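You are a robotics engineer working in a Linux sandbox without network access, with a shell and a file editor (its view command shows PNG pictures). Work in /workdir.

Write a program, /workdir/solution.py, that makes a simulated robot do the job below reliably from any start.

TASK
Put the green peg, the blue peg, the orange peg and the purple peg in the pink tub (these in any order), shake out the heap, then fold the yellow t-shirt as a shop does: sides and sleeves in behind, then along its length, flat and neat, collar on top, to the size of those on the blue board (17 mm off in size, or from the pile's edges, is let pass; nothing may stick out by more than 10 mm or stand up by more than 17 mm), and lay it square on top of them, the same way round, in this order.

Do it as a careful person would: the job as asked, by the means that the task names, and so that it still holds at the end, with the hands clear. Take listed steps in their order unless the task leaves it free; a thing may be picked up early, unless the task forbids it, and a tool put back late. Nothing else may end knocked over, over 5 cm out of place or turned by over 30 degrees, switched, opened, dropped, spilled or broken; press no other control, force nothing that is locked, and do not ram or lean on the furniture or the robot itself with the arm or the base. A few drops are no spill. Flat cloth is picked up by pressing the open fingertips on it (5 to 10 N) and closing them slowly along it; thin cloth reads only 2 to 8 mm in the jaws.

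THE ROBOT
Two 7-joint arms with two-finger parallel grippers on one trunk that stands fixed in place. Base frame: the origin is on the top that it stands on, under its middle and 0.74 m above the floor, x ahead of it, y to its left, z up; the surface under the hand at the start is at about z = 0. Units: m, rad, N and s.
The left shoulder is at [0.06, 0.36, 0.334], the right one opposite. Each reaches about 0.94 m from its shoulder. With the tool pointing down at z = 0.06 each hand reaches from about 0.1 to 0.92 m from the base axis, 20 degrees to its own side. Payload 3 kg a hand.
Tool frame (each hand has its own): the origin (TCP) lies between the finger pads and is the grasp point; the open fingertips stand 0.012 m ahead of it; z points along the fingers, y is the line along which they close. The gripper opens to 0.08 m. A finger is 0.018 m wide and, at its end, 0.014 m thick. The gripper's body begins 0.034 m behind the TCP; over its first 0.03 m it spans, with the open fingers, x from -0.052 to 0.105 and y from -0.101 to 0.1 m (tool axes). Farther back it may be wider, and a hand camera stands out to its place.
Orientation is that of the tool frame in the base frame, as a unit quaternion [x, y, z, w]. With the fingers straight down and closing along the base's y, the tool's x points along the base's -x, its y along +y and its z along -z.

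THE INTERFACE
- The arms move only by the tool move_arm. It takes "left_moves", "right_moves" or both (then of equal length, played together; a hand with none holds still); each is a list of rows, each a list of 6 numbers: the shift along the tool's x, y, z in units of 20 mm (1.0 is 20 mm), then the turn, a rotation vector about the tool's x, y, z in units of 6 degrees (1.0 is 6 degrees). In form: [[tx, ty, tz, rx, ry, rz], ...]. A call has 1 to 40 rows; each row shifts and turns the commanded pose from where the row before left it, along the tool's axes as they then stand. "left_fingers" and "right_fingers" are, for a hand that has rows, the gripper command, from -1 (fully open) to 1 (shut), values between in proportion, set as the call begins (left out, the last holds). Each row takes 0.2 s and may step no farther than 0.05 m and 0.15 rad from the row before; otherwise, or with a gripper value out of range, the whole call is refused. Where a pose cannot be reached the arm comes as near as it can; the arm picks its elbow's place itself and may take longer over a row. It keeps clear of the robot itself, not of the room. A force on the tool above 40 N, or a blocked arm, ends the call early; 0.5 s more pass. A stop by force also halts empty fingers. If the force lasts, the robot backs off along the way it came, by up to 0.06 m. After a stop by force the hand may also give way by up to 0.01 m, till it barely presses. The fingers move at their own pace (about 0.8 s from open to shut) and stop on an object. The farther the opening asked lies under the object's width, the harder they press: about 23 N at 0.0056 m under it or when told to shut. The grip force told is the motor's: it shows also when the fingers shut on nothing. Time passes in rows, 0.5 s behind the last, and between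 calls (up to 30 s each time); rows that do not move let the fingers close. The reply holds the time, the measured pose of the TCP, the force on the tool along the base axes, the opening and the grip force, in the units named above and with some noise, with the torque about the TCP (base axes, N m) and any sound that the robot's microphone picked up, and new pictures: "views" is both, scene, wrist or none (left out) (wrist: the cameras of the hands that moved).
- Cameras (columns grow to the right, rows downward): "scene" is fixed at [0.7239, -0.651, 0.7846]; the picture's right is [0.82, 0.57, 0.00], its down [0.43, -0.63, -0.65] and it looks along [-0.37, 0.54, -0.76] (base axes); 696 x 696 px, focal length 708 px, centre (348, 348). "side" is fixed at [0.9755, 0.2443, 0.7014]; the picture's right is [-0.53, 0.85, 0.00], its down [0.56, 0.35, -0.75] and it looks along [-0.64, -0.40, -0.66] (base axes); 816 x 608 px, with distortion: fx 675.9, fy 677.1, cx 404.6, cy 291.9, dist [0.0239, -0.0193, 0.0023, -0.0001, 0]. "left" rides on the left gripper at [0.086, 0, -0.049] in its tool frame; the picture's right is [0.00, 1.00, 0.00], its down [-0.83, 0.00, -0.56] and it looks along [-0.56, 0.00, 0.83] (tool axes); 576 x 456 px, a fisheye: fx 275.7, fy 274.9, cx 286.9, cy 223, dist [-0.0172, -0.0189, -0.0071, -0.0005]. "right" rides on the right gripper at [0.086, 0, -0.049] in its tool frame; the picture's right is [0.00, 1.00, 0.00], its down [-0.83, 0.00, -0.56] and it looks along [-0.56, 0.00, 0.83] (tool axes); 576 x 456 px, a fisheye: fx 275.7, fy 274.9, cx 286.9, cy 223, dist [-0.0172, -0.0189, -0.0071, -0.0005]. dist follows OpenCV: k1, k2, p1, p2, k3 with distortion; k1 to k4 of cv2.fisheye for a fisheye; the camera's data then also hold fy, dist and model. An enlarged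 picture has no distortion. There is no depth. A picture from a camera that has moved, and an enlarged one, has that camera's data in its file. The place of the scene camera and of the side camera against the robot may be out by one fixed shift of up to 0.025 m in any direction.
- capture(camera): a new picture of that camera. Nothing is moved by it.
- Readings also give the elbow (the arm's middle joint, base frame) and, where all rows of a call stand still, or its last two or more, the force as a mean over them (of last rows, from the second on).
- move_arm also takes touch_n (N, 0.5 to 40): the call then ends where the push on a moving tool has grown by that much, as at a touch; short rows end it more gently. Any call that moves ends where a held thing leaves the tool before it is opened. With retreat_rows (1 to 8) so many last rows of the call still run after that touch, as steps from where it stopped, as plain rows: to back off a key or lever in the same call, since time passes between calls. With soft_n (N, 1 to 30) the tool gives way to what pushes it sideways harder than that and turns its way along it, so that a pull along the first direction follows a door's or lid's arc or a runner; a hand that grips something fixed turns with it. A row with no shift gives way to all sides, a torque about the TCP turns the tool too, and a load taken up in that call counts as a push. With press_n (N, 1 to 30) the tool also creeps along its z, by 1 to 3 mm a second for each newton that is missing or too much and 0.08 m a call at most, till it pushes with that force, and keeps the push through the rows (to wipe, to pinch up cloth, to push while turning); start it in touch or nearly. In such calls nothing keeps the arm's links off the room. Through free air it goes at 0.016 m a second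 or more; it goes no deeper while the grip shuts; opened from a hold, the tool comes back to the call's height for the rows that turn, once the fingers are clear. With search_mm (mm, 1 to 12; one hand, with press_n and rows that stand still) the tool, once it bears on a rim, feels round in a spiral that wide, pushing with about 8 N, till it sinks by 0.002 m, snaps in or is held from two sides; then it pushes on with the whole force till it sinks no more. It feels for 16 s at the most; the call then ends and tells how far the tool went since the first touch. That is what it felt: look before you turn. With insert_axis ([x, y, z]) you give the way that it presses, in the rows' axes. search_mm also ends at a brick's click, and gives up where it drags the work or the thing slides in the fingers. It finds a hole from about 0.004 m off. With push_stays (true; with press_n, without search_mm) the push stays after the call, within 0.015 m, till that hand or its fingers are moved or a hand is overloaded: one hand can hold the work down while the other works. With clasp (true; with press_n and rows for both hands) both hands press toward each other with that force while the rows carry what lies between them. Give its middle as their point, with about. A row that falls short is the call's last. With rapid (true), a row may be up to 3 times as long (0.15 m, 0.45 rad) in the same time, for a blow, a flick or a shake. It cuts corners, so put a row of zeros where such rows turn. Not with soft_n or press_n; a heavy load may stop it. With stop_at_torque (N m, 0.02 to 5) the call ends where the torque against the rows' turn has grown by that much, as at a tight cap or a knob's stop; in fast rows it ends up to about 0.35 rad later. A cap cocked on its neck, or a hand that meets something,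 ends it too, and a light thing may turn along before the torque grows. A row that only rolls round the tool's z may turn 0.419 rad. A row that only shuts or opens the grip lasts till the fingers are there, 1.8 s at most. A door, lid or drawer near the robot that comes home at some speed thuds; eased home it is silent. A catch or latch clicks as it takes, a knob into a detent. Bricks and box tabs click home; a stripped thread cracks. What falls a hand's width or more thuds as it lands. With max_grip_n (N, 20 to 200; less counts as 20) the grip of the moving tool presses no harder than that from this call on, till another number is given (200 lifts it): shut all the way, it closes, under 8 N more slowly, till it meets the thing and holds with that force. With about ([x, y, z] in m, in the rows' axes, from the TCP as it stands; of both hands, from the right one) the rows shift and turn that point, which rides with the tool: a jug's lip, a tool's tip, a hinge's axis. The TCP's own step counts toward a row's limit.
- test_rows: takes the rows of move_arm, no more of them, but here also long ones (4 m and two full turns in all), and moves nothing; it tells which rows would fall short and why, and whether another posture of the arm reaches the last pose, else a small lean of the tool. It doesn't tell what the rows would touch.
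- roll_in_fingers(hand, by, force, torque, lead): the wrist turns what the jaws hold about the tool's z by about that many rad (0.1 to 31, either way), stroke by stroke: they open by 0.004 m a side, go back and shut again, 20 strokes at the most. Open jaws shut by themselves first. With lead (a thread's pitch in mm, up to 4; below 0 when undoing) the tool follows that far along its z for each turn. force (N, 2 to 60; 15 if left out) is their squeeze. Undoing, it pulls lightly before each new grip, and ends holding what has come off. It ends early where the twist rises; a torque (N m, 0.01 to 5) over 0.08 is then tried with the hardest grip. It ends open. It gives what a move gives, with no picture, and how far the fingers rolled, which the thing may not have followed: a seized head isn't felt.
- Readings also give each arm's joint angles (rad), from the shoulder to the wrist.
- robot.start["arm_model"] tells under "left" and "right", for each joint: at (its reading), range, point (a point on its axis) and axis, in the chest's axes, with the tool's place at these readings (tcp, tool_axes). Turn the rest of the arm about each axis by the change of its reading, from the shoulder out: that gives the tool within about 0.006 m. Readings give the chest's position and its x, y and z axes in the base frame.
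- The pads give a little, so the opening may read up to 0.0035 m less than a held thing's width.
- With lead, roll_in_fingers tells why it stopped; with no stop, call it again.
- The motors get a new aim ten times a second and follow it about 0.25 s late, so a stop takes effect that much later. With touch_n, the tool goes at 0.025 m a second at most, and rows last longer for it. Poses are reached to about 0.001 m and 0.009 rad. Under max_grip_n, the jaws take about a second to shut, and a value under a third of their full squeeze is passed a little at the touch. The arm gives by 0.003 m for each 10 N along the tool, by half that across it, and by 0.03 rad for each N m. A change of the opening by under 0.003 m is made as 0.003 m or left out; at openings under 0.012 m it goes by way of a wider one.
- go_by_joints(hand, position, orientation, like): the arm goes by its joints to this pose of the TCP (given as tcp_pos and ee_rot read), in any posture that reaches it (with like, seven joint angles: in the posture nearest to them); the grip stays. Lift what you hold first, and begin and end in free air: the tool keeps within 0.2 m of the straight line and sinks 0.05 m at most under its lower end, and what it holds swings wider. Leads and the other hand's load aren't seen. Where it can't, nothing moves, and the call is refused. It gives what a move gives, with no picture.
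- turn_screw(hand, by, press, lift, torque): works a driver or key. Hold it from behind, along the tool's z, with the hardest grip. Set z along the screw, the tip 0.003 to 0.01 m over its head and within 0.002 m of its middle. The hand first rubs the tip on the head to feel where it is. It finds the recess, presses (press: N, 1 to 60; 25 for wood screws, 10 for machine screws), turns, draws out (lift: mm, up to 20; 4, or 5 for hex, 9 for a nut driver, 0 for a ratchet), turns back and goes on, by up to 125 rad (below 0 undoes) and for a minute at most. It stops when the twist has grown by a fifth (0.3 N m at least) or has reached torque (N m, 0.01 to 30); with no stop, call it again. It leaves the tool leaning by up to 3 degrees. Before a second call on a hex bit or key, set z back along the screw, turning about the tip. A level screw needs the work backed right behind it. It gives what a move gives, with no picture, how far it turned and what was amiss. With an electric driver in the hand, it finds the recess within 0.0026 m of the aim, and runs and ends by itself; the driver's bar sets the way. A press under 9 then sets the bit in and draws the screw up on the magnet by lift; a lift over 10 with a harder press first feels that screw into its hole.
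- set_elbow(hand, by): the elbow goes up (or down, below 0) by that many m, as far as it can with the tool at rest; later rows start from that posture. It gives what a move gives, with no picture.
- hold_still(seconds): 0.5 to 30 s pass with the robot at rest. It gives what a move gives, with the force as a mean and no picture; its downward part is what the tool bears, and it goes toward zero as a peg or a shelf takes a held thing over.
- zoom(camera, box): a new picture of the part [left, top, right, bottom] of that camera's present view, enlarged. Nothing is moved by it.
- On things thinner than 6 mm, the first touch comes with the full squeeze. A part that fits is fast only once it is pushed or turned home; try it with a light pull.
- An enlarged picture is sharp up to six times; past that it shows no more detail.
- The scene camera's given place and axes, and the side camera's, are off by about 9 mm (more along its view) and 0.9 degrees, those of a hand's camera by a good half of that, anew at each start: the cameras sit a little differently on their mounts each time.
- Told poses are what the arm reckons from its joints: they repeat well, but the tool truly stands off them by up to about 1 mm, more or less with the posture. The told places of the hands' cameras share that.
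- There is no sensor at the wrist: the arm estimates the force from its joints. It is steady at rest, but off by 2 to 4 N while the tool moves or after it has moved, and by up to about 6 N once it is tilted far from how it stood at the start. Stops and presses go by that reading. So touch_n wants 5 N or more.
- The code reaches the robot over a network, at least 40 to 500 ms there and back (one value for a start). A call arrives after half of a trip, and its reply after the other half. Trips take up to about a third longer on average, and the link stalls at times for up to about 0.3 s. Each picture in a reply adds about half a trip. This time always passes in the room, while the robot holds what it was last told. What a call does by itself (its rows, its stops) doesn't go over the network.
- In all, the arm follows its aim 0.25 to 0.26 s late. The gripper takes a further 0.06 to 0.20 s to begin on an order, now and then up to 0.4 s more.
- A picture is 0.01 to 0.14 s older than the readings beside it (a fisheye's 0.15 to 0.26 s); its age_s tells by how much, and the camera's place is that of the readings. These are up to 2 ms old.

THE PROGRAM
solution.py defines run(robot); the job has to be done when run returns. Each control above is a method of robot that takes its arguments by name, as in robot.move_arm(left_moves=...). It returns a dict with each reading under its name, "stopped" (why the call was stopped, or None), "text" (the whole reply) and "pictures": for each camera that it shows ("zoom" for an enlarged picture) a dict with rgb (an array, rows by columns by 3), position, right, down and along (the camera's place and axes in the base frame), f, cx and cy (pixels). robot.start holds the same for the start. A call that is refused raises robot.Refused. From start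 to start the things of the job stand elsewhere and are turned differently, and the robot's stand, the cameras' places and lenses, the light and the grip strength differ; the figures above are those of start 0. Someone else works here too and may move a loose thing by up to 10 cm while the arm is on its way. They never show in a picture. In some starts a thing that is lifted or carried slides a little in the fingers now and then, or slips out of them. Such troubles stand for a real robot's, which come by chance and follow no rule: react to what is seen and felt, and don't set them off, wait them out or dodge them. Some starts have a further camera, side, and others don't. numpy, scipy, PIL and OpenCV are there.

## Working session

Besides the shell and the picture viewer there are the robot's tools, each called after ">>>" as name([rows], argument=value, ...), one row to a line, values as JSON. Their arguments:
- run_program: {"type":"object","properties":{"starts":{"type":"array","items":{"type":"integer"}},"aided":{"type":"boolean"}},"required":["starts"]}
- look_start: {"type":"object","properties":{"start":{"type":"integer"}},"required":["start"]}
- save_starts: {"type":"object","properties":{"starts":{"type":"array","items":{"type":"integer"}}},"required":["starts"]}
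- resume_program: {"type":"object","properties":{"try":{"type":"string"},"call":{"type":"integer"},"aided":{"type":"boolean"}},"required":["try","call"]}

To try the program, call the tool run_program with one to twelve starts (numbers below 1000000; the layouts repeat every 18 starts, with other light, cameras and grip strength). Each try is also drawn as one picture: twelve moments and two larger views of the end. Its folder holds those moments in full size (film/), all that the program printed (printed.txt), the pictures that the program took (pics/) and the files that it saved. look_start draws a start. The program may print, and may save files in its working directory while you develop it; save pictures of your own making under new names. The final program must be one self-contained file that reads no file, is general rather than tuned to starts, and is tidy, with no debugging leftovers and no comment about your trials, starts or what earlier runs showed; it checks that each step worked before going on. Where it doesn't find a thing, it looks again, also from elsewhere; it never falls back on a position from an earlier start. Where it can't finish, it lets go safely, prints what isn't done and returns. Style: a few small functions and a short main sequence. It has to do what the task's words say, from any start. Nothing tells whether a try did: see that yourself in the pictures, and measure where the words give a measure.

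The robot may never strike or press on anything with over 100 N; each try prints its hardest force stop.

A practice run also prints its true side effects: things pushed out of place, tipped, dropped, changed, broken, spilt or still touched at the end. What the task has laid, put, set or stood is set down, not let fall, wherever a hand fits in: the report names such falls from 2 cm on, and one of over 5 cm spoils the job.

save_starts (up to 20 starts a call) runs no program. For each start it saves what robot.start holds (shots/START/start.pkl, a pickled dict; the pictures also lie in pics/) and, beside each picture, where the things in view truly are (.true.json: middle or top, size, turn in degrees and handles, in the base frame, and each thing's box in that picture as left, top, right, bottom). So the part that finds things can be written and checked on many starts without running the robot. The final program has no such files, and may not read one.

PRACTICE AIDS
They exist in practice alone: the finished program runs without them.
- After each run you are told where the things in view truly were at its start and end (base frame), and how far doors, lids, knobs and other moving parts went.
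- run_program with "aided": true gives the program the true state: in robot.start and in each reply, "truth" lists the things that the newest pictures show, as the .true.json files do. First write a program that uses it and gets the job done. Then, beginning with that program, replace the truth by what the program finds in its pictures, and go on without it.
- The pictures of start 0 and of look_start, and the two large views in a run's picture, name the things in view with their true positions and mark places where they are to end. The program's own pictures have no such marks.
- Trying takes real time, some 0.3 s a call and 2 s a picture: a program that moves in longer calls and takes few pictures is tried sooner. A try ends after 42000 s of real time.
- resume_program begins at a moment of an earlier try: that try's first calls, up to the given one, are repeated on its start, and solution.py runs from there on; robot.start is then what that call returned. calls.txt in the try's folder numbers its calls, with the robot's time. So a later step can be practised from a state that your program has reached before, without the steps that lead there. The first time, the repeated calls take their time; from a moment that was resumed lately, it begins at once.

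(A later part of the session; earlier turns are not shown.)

View /workdir/dev/v/a.jpg

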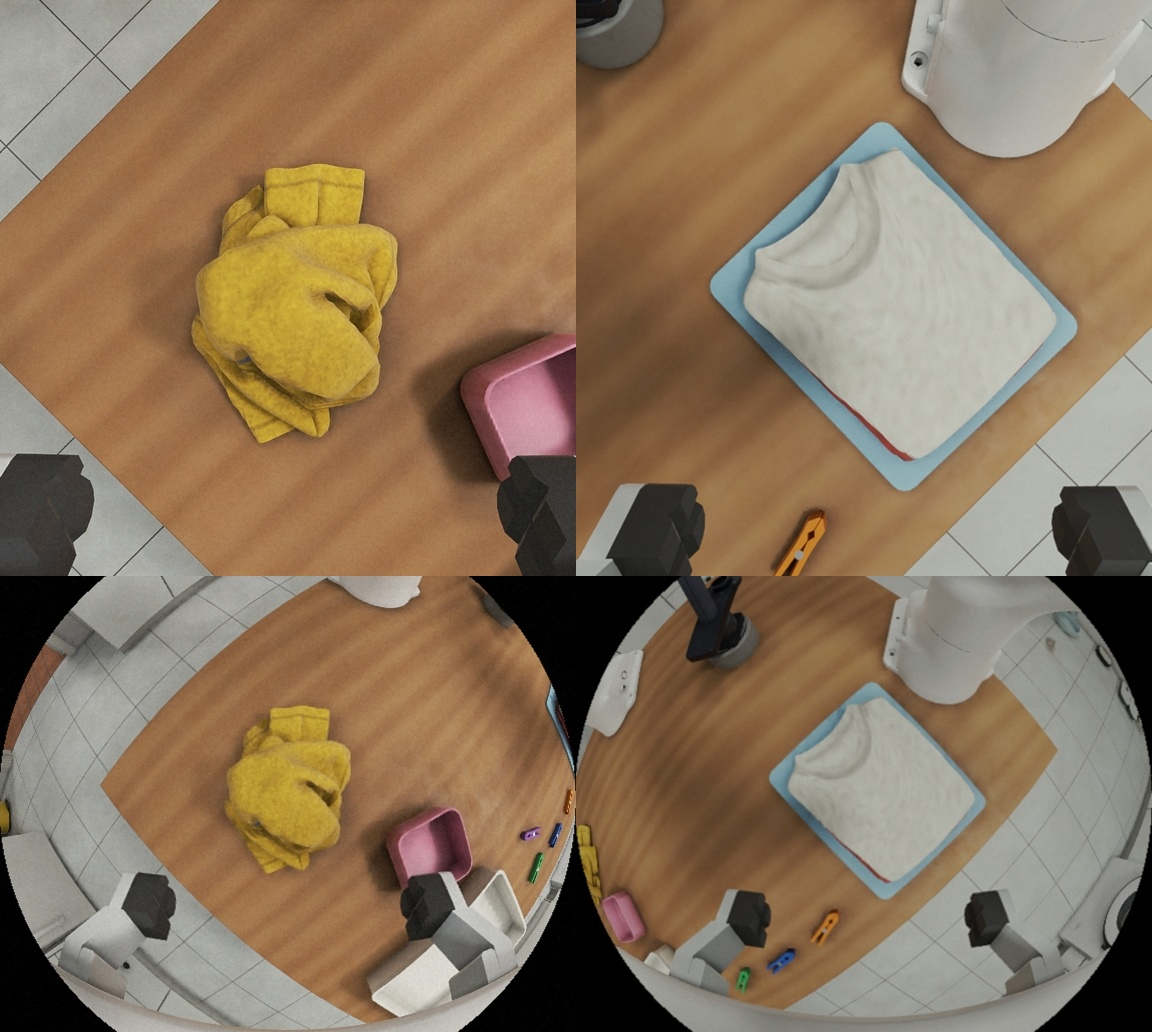

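```bash
cd /workdir; cat > dev/geo.py <<'EOF'
import numpy as np, cv2, json, pickle
def project(pic, P):
    P=np.asarray(P,float); d=P-np.asarray(pic['position'])
    x,y,z=d@np.asarray(pic['right']),d@np.asarray(pic['down']),d@np.asarray(pic['along'])
    m=pic.get('model'); k=pic.get('dist')
    if m=='fisheye':
        r=np.hypot(x,y)+1e-12; t=np.arctan2(r,z); t2=t*t
        s=t*(1+t2*(k[0]+t2*(k[1]+t2*(k[2]+t2*k[3]))))/r
        a,b=x*s,y*s; ok=t<1.15
    else:
        ok=z>0.01; z=np.where(ok,z,1); a,b=x/z,y/z
        if m=='radial':
            r2=a*a+b*b; ok&=r2<1.2; g=1+r2*(k[0]+r2*(k[1]+r2*k[4]))
            a,b=a*g+2*k[2]*a*b+k[3]*(r2+2*a*a), b*g+k[2]*(r2+2*b*b)+2*k[3]*a*b
    u=pic['cx']+pic['f']*a; v=pic['cy']+pic.get('fy',pic['f'])*b
    return np.where(ok,u,-1e4),np.where(ok,v,-1e4)
def ortho(pic,x0,x1,y0,y1,res,z=0):
    X,Y=np.meshgrid(np.arange(x0,x1,res),np.arange(y0,y1,res),indexing='ij')
    u,v=project(pic,np.dstack([X,Y,np.full_like(X,z)]))
    return cv2.remap(pic['rgb'],u.astype('f4'),v.astype('f4'),cv2.INTER_LINEAR)
def load(path):
    p=json.load(open(path+'.json')); p['rgb']=cv2.imread(path+'.png')[...,::-1].copy(); return p
def grid(im,x0,y0,res,step=0.1):
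    im=im.copy()
    for x in np.arange(np.ceil(x0/step)*step,x0+im.shape[0]*res,step):
        r=int((x-x0)/res); cv2.line(im,(0,r),(im.shape[1],r),(255,255,255),1); cv2.putText(im,f'{x:.1f}',(0,r),0,.4,(255,0,0),1)
    for y in np.arange(np.ceil(y0/step)*step,y0+im.shape[1]*res,step):
        c=int((y-y0)/res); cv2.line(im,(c,0),(c,im.shape[0]),(255,255,255),1); cv2.putText(im,f'{y:.1f}',(c,10),0,.4,(255,0,0),1)
    return im
def save(n,im): cv2.imwrite(n,np.ascontiguousarray(im[...,::-1]))
EOF
cd dev; python3 -c "
from geo import *
ims=[]
for i,c in ((7,'scene'),(14,'scene'),(5,'scene'),(15,'side')):
    s=pickle.load(open(f'../shots/{i}/start.pkl','rb'))
    ims.append(grid(ortho(s['pictures'][c],-0.45,1.15,-1.0,0.7,0.0025),-0.45,-1.0,0.0025))
save('v/a.jpg',np.vstack([np.hstack(ims[:2]),np.hstack(ims[2:])]))
"
```

```text
(no output)
```

View /workdir/dev/v/a.jpg

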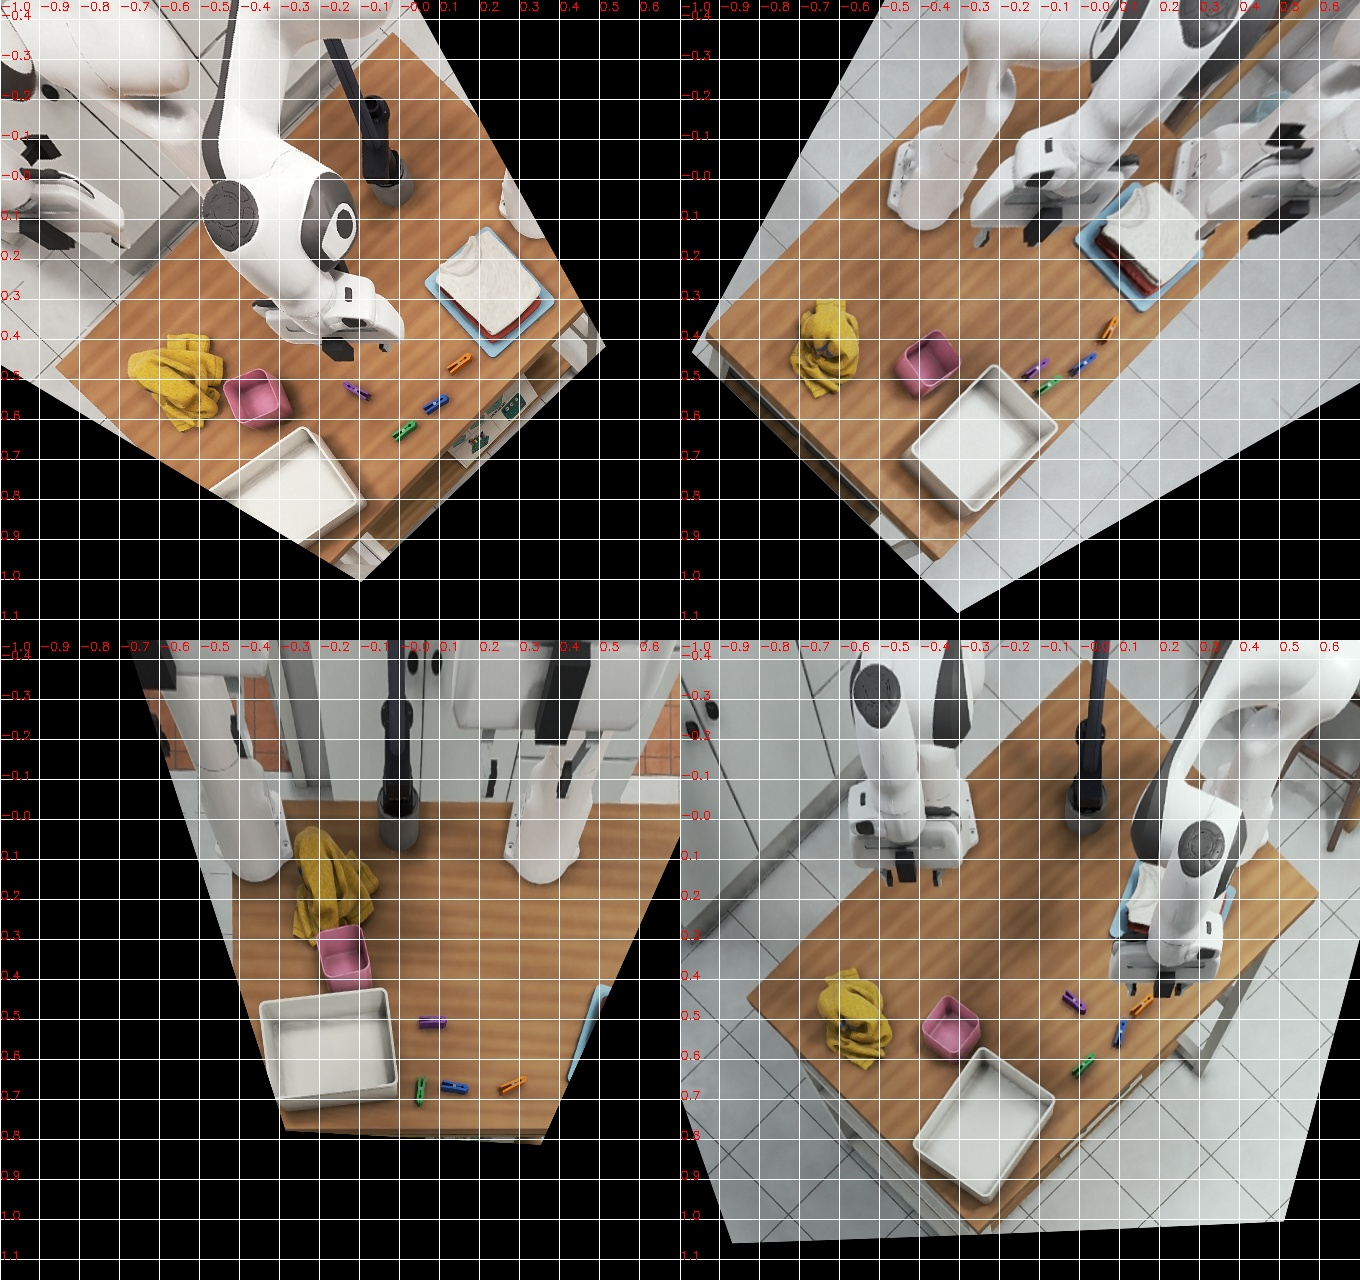

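```bash
cd /workdir; cat > dev/lib0.py <<'EOF'
import numpy as np, time, os, pickle, sys, cv2
from scipy.spatial.transform import Rotation as Rot, Slerp
A=lambda *v: np.array(v,float)
DOWN=Rot.from_quat([0,1,0,0])
CAM=A(0.086,0,-0.049)
def down(yaw=0,pitch=0,roll=0):
    return Rot.from_euler('z',yaw,degrees=True)*Rot.from_euler('y',pitch,degrees=True)*Rot.from_euler('x',roll,degrees=True)*DOWN
def gapcmd(g): return float(np.clip(1-2*g/0.08,-1,1))
class Bot:
    def __init__(s,robot):
        s.robot=robot; s.r=robot.start; s.t0=time.time(); s.cmd={}
        for h in('left','right'): s.cmd[h]=s.pose(h)
    def pose(s,h): return np.array(s.r[h+'_tcp_pos']),Rot.from_quat(s.r[h+'_ee_rot'])
    def log(s,tag=''):
        r=s.r
        print(f"[{r['time']:.1f}s real {time.time()-s.t0:.0f}] {tag}",r['stopped'] or '',' | '.join(f"{h[0]} {r[h+'_tcp_pos']} F{r[h+'_force']} g{r[h+'_finger_gap']} {r[h+'_grip_force']}" for h in('left','right')),flush=True)
    def play(s,paths,fingers=None,tag='',**kw):
        n=max(len(p) for p in paths.values())
        for i in range(0,n,40):
            a=dict(kw)
            if i+40<n: a.pop('views',None)
            for h,path in paths.items():
                path=path+[path[-1]]*(n-len(path))
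                p,R=s.cmd[h]; rows=[]
                for q,S in path[i:i+40]:
                    rows.append([float(v) for v in (*(R.inv().apply(q-p)/0.02),*((R.inv()*S).as_rotvec()/np.radians(6)))]); p,R=q,S
                a[h+'_moves']=rows; s.cmd[h]=(p,R)
                if fingers and h in fingers: a[h+'_fingers']=gapcmd(fingers[h])
            s.r=s.robot.move_arm(**a)
            err={h:np.round(1000*(s.pose(h)[0]-s.cmd[h][0]),1).tolist() for h in paths}
            s.log(f'{tag} err{err}')
            extra=[l for l in s.r['text'].split('\n') if l.split(':')[0].split('_')[-1] not in('time','pos','rot','force','torque','gap','joint angles','elbow','chest position','chest axes','mean force') and 'joints allow' not in l]
            if extra: print('    ',extra)
            for h in paths: s.cmd[h]=s.pose(h)
            if s.r['stopped']: break
        return s.r
    def line(s,a,b,n):
        d=(a[1].inv()*b[1]).as_rotvec()
        return [(a[0]+(b[0]-a[0])*k/n,a[1]*Rot.from_rotvec(d*k/n)) for k in range(1,n+1)]
    def go(s,*legs,step=0.04,turn=0.14,rest=0,**kw):
        cur=dict(s.cmd); paths={h:[] for l in legs for h in l}
        for l in legs:
            l={h:(np.array(v[0],float),v[1] if v[1] is not None else cur[h][1]) for h,v in l.items()}
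            n=max(1,int(np.ceil(max(max(np.linalg.norm(p-cur[h][0])/step,(cur[h][1].inv()*R).magnitude()/turn) for h,(p,R) in l.items()))))
            for h in paths:
                b=l.get(h,cur[h]); paths[h]+=s.line(cur[h],b,n); cur[h]=b
        for h in paths: paths[h]+=[paths[h][-1]]*rest
        return s.play(paths,**kw)
    def stay(s,hands,n,**kw): return s.play({h:[s.cmd[h]]*n for h in hands},**kw)
    def shirt(s):
        t=[t for t in s.r.get('truth',[]) if t['name']=='yellow t-shirt']
        if t: print('   SHIRT',{k:v for k,v in t[0].items() if k not in('name','box')})
        return t[0] if t else None
    def cap(s,*cams):
        for c in cams:
            z=s.robot.capture(camera=c)
            if 'truth' in z: s.r['truth']=z['truth']
        return z['pictures'][c]
def campose(pos,R): return np.array(pos)-R.apply(CAM),R
EOF
cat > dev/e2.py <<'EOF'
def run(robot):
    b=Bot(robot); t=b.shirt()
    g=A(0.372,-0.503,0)
    b.go({'right':(g+[0,0,0.15],down(0)),'left':((0.45,0.3,0.35),down(0))},{'right':(g+[0,0,0.03],None)},fingers={'right':0.04})
    b.go({'right':(g+[0,0,0.018],None)},rest=2)
    b.stay(['right'],8,press_n=7,views='wrist')
    b.stay(['right'],8,press_n=7,fingers={'right':0},views='wrist')
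    b.go({'right':(g+[0,0,0.1],None)},step=0.02,views='wrist'); b.shirt()
    b.go({'right':(g+[0,0,0.7],None)},step=0.04,rest=3);b.cap('side'); b.shirt()
    b.go({'right':((0.4,-0.15,0.7),None),'left':campose((0.35,0.35,0.4),down(-90,-56))},step=0.03,rest=5,views='both'); b.shirt()
    b.cap('side')
EOF
cat dev/lib0.py dev/e2.py > solution.py
```

```text
(no output)
```

>>> run_program(starts=[0], aided=true)

```text
start 0: the program ran to its end; ended at 24 s after 9 calls; force stops 0; side effects: ts shirt is still touched; picture: runs/003_start0/film.png
truly, at the start (base frame, m): green peg middle [0.622, 0.008, 0.009], turned 157.0 degrees; tub top [0.553, -0.319, 0.004], turned 114.0 degrees; blue peg middle [0.556, 0.096, 0.009], turned 135.0 degrees; orange peg middle [0.479, 0.177, 0.009], turned 149.0 degrees; purple peg middle [0.545, -0.037, 0.009], turned -84.0 degrees; yellow t-shirt middle [0.464, -0.528, 0.032], its own corners (two of the hem, then the upper outer ends) [[0.522, -0.473, 0.001], [0.471, -0.526, 0.001], [0.362, -0.484, 0.001], [0.555, -0.551, 0.001]], the middle of its top edge [0.385, -0.565, 0.005], 21% lying open; pink tub middle [0.553, -0.319, 0.028], turned 114.0 degrees; washing basin middle [0.765, -0.215, 0.03], turned 133.0 degrees
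truly, at the end (base frame, m): green peg middle [0.622, 0.008, 0.009], turned 157.0 degrees; tub top [0.553, -0.319, 0.004], turned 114.0 degrees; blue peg middle [0.556, 0.096, 0.009], turned 135.0 degrees; orange peg middle [0.479, 0.177, 0.009], turned 149.0 degrees; purple peg middle [0.545, -0.037, 0.009], turned -84.0 degrees; yellow t-shirt middle [0.419, -0.163, 0.465], its own corners (two of the hem, then the upper outer ends) [[0.389, -0.074, 0.252], [0.359, -0.13, 0.401], [0.391, -0.15, 0.678], [0.437, -0.192, 0.266]], the middle of its top edge [0.478, -0.102, 0.496], 11% lying open; folded white t-shirt middle [0.262, 0.258, 0.039], turned 135.0 degrees; folded red t-shirt middle [0.264, 0.258, 0.018], turned 132.0 degrees; laundry board middle [0.266, 0.258, 0.004], turned 133.0 degrees
 [[0.573, -0.501, 0.004], [0.35, -0.468, 0.009], [0.359, -0.559, 0.002], [0.582, -0.558, 0.003]], 'top_z': 0.111, 'own_corners': [[0.522, -0.473, 0.001], [0.471, -0.526, 0.001], [0.362, -0.484, 0.001], [0.555, -0.551, 0.001]], 'lies_open': 0.21, 'neck': [0.385, -0.565, 0.005]}
[3.0s real 15]  err{'right': [-0.2, 0.4, 0.1], 'left': [0.0, 0.3, -0.1]}  l [0.45, 0.3003, 0.3499] F[0.4, -0.6, -0.9] g0.0801 0.1 | r [0.3718, -0.5026, 0.0301] F[1.4, -0.1, 0.9] g0.0399 0.0
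[4.4s real 38]  err{'right': [-0.2, -0.7, 0.0]}  l [0.45, 0.3001, 0.3499] F[0.3, -0.6, -0.8] g0.0801 0.0 | r [0.3718, -0.5037, 0.018] F[0.6, -1.3, 0.5] g0.0399 0.0
[6.8s real 82]  err{'right': [0.4, -0.2, -2.8]}  l [0.45, 0.3001, 0.3499] F[0.4, -0.6, -0.8] g0.0801 0.1 | r [0.3722, -0.5039, 0.0152] F[-0.8, 0.6, 7.0] g0.0399 0.1
[10.8s real 172]  err{'right': [0.2, -0.2, -0.5]}  l [0.4501, 0.3001, 0.3498] F[0.5, -0.6, -0.9] g0.0801 0.1 | r [0.3724, -0.5041, 0.0147] F[-1.4, 2.1, 16.9] g0.0044 23.2
[12.8s real 220]  err{'right': [-1.4, -0.2, -1.5]}  l [0.4501, 0.3001, 0.3499] F[0.7, -0.6, -0.6] g0.0801 0.1 | r [0.3706, -0.5032, 0.0985] F[-0.2, -0.1, 1.4] g0.0044 23.0
   SHIRT {'centre': [0.462, -0.528, 0.043], 'corners': [[0.54, -0.464, 0.001], [0.386, -0.447, 0.045], [0.353, -0.561, 0.002], [0.582, -0.558, 0.003]], 'top_z': 0.113, 'own_corners': [[0.521, -0.473, 0.001], [0.454, -0.523, 0.001], [0.36, -0.505, 0.077], [0.555, -0.551, 0.001]], 'lies_open': 0.2, 'neck': [0.382, -0.563, 0.005]}
[17.6s real 313]  err{'right': [3.2, -0.8, 0.3]}  l [0.4501, 0.3001, 0.3499] F[0.8, -0.9, -0.6] g0.0801 0.0 | r [0.3752, -0.5038, 0.7003] F[1.3, -0.8, -0.7] g0.0044 22.9
   SHIRT {'centre': [0.394, -0.515, 0.465], 'corners': [[0.466, -0.444, 0.545], [0.333, -0.427, 0.273], [0.333, -0.523, 0.407], [0.45, -0.614, 0.312]], 'top_z': 0.706, 'own_corners': [[0.339, -0.436, 0.253], [0.33, -0.489, 0.403], [0.365, -0.503, 0.679], [0.418, -0.54, 0.267]], 'lies_open': 0.11, 'neck': [0.454, -0.458, 0.497]}
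[22.6s real 398]  err{'right': [0.9, -0.7, -0.5], 'left': [-0.4, 0.0, -0.2]}  l [0.3496, 0.2613, 0.4437] F[1.8, -0.1, -0.2] g0.0801 0.1 | r [0.4009, -0.1507, 0.6995] F[2.2, -0.5, 0.0] g0.0044 22.6
   SHIRT {'centre': [0.419, -0.161, 0.465], 'corners': [[0.483, -0.081, 0.545], [0.381, -0.063, 0.273], [0.358, -0.161, 0.406], [0.462, -0.266, 0.311]], 'top_z': 0.705, 'own_corners': [[0.384, -0.072, 0.253], [0.361, -0.128, 0.402], [0.391, -0.149, 0.678], [0.438, -0.189, 0.266]], 'lies_open': 0.11, 'neck': [0.472, -0.096, 0.497]}
```

```bash
cd /workdir; d=$(ls -d runs/* | tail -1); cat $d/printed.txt; ls $d/pics/*.png
```

```text
   SHIRT {'centre': [0.464, -0.528, 0.032], 'corners': [[0.573, -0.501, 0.004], [0.35, -0.468, 0.009], [0.359, -0.559, 0.002], [0.582, -0.558, 0.003]], 'top_z': 0.111, 'own_corners': [[0.522, -0.473, 0.001], [0.471, -0.526, 0.001], [0.362, -0.484, 0.001], [0.555, -0.551, 0.001]], 'lies_open': 0.21, 'neck': [0.385, -0.565, 0.005]}
[3.0s real 15]  err{'right': [-0.2, 0.4, 0.1], 'left': [0.0, 0.3, -0.1]}  l [0.45, 0.3003, 0.3499] F[0.4, -0.6, -0.9] g0.0801 0.1 | r [0.3718, -0.5026, 0.0301] F[1.4, -0.1, 0.9] g0.0399 0.0
[4.4s real 38]  err{'right': [-0.2, -0.7, 0.0]}  l [0.45, 0.3001, 0.3499] F[0.3, -0.6, -0.8] g0.0801 0.0 | r [0.3718, -0.5037, 0.018] F[0.6, -1.3, 0.5] g0.0399 0.0
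[6.8s real 82]  err{'right': [0.4, -0.2, -2.8]}  l [0.45, 0.3001, 0.3499] F[0.4, -0.6, -0.8] g0.0801 0.1 | r [0.3722, -0.5039, 0.0152] F[-0.8, 0.6, 7.0] g0.0399 0.1
[10.8s real 172]  err{'right': [0.2, -0.2, -0.5]}  l [0.4501, 0.3001, 0.3498] F[0.5, -0.6, -0.9] g0.0801 0.1 | r [0.3724, -0.5041, 0.0147] F[-1.4, 2.1, 16.9] g0.0044 23.2
[12.8s real 220]  err{'right': [-1.4, -0.2, -1.5]}  l [0.4501, 0.3001, 0.3499] F[0.7, -0.6, -0.6] g0.0801 0.1 | r [0.3706, -0.5032, 0.0985] F[-0.2, -0.1, 1.4] g0.0044 23.0
   SHIRT {'centre': [0.462, -0.528, 0.043], 'corners': [[0.54, -0.464, 0.001], [0.386, -0.447, 0.045], [0.353, -0.561, 0.002], [0.582, -0.558, 0.003]], 'top_z': 0.113, 'own_corners': [[0.521, -0.473, 0.001], [0.454, -0.523, 0.001], [0.36, -0.505, 0.077], [0.555, -0.551, 0.001]], 'lies_open': 0.2, 'neck': [0.382, -0.563, 0.005]}
[17.6s real 313]  err{'right': [3.2, -0.8, 0.3]}  l [0.4501, 0.3001, 0.3499] F[0.8, -0.9, -0.6] g0.0801 0.0 | r [0.3752, -0.5038, 0.7003] F[1.3, -0.8, -0.7] g0.0044 22.9
   SHIRT {'centre': [0.394, -0.515, 0.465], 'corners': [[0.466, -0.444, 0.545], [0.333, -0.427, 0.273], [0.333, -0.523, 0.407], [0.45, -0.614, 0.312]], 'top_z': 0.706, 'own_corners': [[0.339, -0.436, 0.253], [0.33, -0.489, 0.403], [0.365, -0.503, 0.679], [0.418, -0.54, 0.267]], 'lies_open': 0.11, 'neck': [0.454, -0.458, 0.497]}
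[22.6s real 398]  err{'right': [0.9, -0.7, -0.5], 'left': [-0.4, 0.0, -0.2]}  l [0.3496, 0.2613, 0.4437] F[1.8, -0.1, -0.2] g0.0801 0.1 | r [0.4009, -0.1507, 0.6995] F[2.2, -0.5, 0.0] g0.0044 22.6
   SHIRT {'centre': [0.419, -0.161, 0.465], 'corners': [[0.483, -0.081, 0.545], [0.381, -0.063, 0.273], [0.358, -0.161, 0.406], [0.462, -0.266, 0.311]], 'top_z': 0.705, 'own_corners': [[0.384, -0.072, 0.253], [0.361, -0.128, 0.402], [0.391, -0.149, 0.678], [0.438, -0.189, 0.266]], 'lies_open': 0.11, 'neck': [0.472, -0.096, 0.497]}
runs/003_start0/pics/000_left.png
runs/003_start0/pics/000_right.png
runs/003_start0/pics/000_scene.png
runs/003_start0/pics/000_side.png
runs/003_start0/pics/003_right.png
runs/003_start0/pics/005_right.png
runs/003_start0/pics/006_right.png
runs/003_start0/pics/009_side.png
runs/003_start0/pics/011_left.png
runs/003_start0/pics/011_right.png
runs/003_start0/pics/011_scene.png
runs/003_start0/pics/012_side.png
```

```bash
cd /workdir; cat > dev/sheet.py <<'EOF'
import sys,cv2,numpy as np,glob,os
# usage: sheet.py out cols height files...
out,cols,H=sys.argv[1],int(sys.argv[2]),int(sys.argv[3]); ims=[]
for f in sys.argv[4:]:
    im=cv2.imread(f)
    if im is None: print('missing',f); continue
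    im=cv2.resize(im,(int(im.shape[1]*H/im.shape[0]),H),interpolation=cv2.INTER_AREA)
    p=f.split('/'); lab=(p[-3].split('_')[0]+' ' if len(p)>2 and p[-2] in('pics','film') else (p[-2]+' ' if len(p)>1 else ''))+p[-1][:-4]
    cv2.putText(im,lab,(3,14),0,.45,(0,0,0),3); cv2.putText(im,lab,(3,14),0,.45,(255,255,255),1); ims.append(im)
rows=[np.hstack(ims[i:i+cols]) for i in range(0,len(ims),cols)]
W=max(r.shape[1] for r in rows)
cv2.imwrite(out,np.vstack([np.pad(r,((0,0),(0,W-r.shape[1]),(0,0))) for r in rows]),[1,90])
EOF
P=runs/003_start0/pics; python3 dev/sheet.py dev/v/a.jpg 3 456 $P/003_right.png $P/005_right.png $P/006_right.png $P/009_side.png $P/011_left.png $P/011_right.png $P/011_scene.png $P/012_side.png; which gcc g++ cc clang tcc rustc go; python3 -m pip list 2>/dev/null; ls $(python3 -c "import site;print(site.getsitepackages()[0])")
```

```text
OpenGL
PIL
__pycache__
absl
absl_py-2.2.2.dist-info
etils
etils-1.12.0.dist-info
fsspec
fsspec-2024.12.0.dist-info
glfw
glfw-2.10.0.dist-info
importlib_resources
importlib_resources-6.4.4.dist-info
mujoco
mujoco-3.10.0.dist-info
mujoco.libs
numpy
numpy-2.3.5.dist-info
numpy.libs
pillow-12.3.0.dist-info
pillow.libs
pyopengl-3.1.10.dist-info
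scipy
scipy-1.16.1.dist-info
scipy.libs
typing_extensions-4.15.0.dist-info
typing_extensions.py
zipp
zipp-3.21.0.dist-infowhich: no gcc in (/usr/local/sbin:/usr/local/bin:/usr/sbin:/usr/bin:/sbin:/bin)
which: no g++ in (/usr/local/sbin:/usr/local/bin:/usr/sbin:/usr/bin:/sbin:/bin)
which: no cc in (/usr/local/sbin:/usr/local/bin:/usr/sbin:/usr/bin:/sbin:/bin)
which: no clang in (/usr/local/sbin:/usr/local/bin:/usr/sbin:/usr/bin:/sbin:/bin)
which: no tcc in (/usr/local/sbin:/usr/local/bin:/usr/sbin:/usr/bin:/sbin:/bin)
which: no rustc in (/usr/local/sbin:/usr/local/bin:/usr/sbin:/usr/bin:/sbin:/bin)
which: no go in (/usr/local/sbin:/usr/local/bin:/usr/sbin:/usr/bin:/sbin:/bin)
```

View /workdir/dev/v/a.jpg

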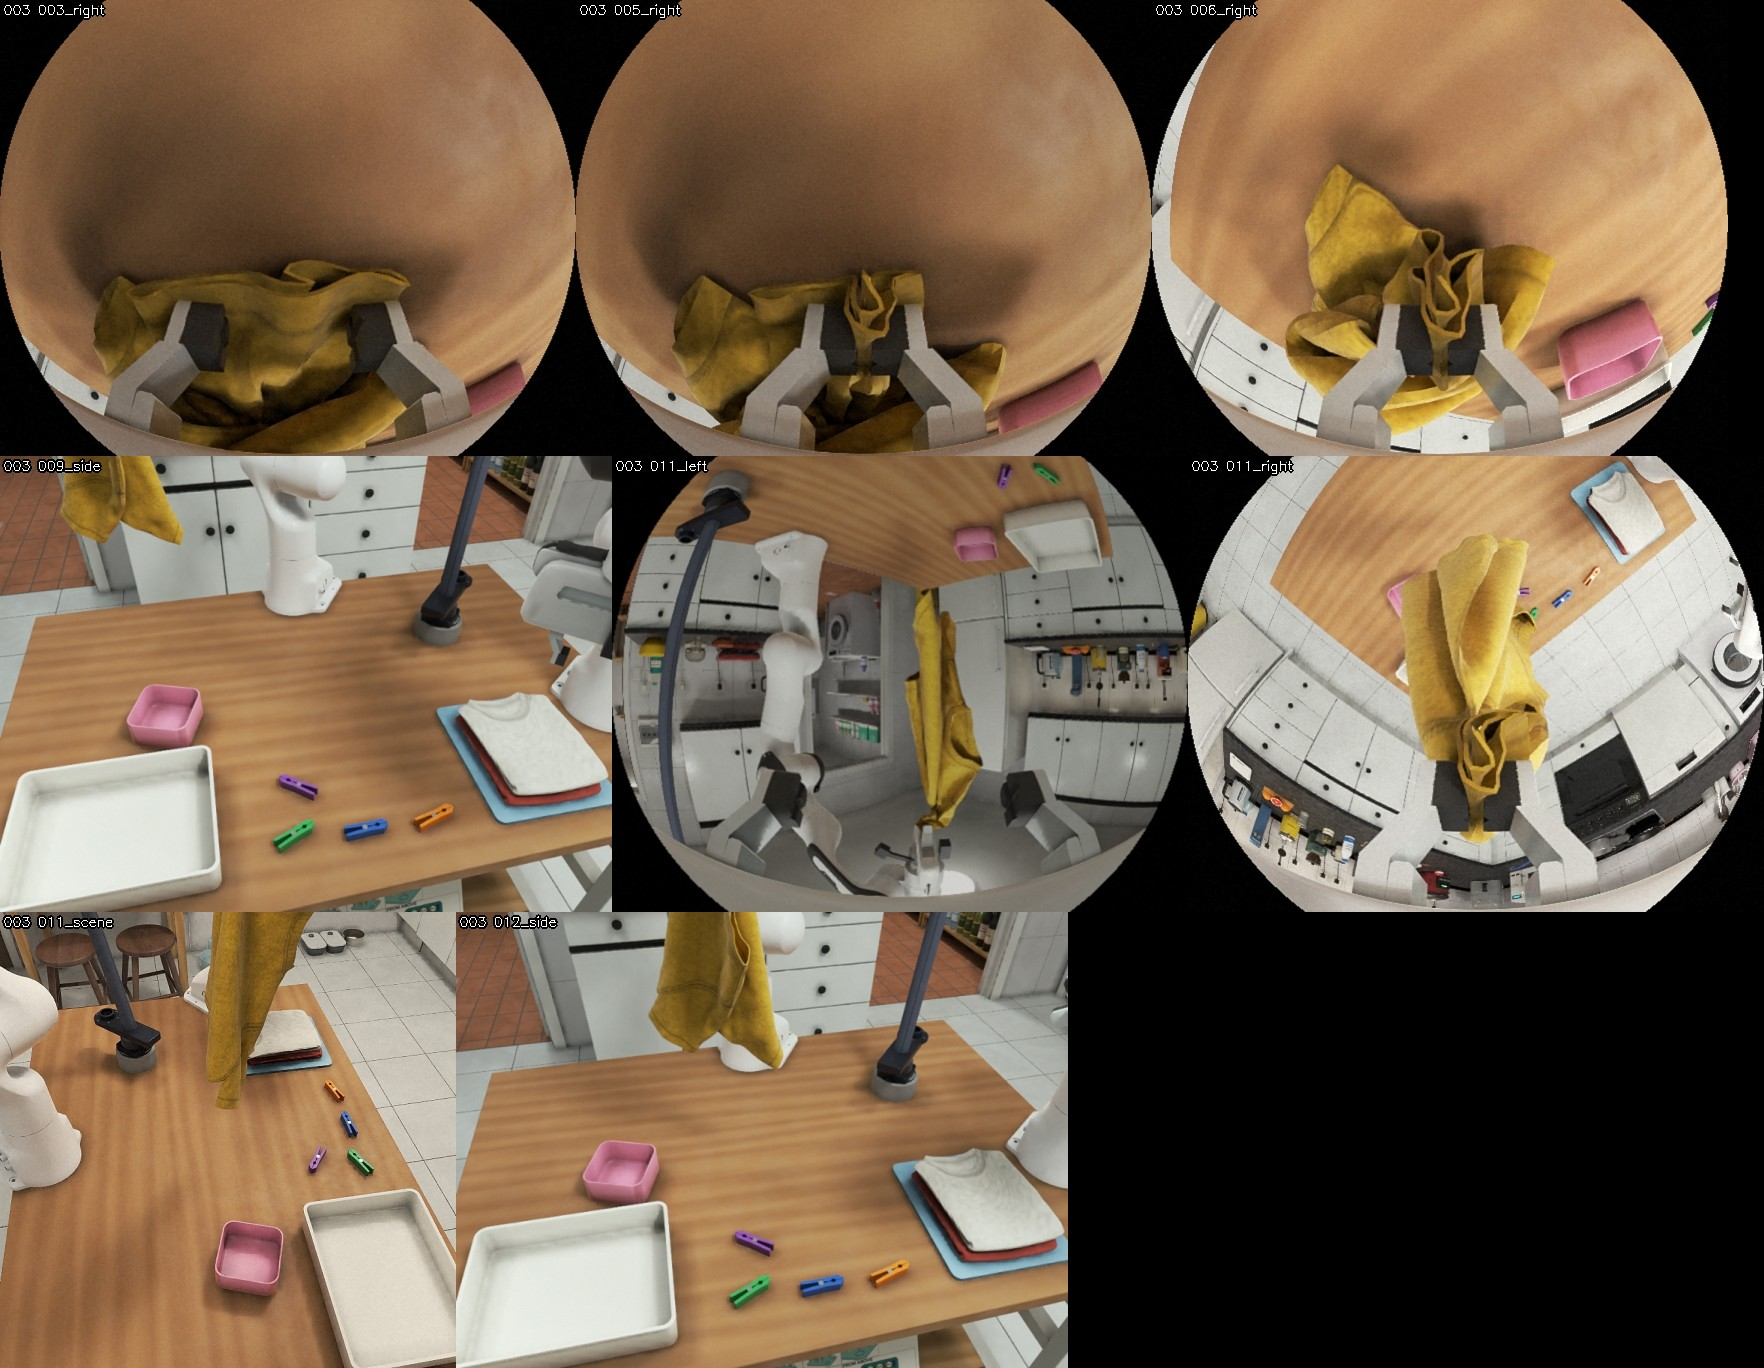

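```bash
cd /workdir; cat > dev/e3.py <<'EOF'
def run(robot):
    b=Bot(robot); print('wall',time.time()%100000)
    out=[]
    for L,R in (( ((0.36,0.22,0.70),down(0,18)), ((0.36,-0.3,0.70),down(0,18)) ),
                ( ((0.42,0.25,0.42),down(-90,25)), ((0.42,-0.28,0.42),down(90,25)) )):
        r=b.go({'left':campose(*L),'right':campose(*R)},step=0.048,turn=0.148,rest=1,views='wrist')
        out.append(r)
    pickle.dump(out,open('survey.pkl','wb'))
    print('wall',time.time()%100000)
EOF
cat dev/lib0.py dev/e3.py > solution.py
```

```text
(no output)
```

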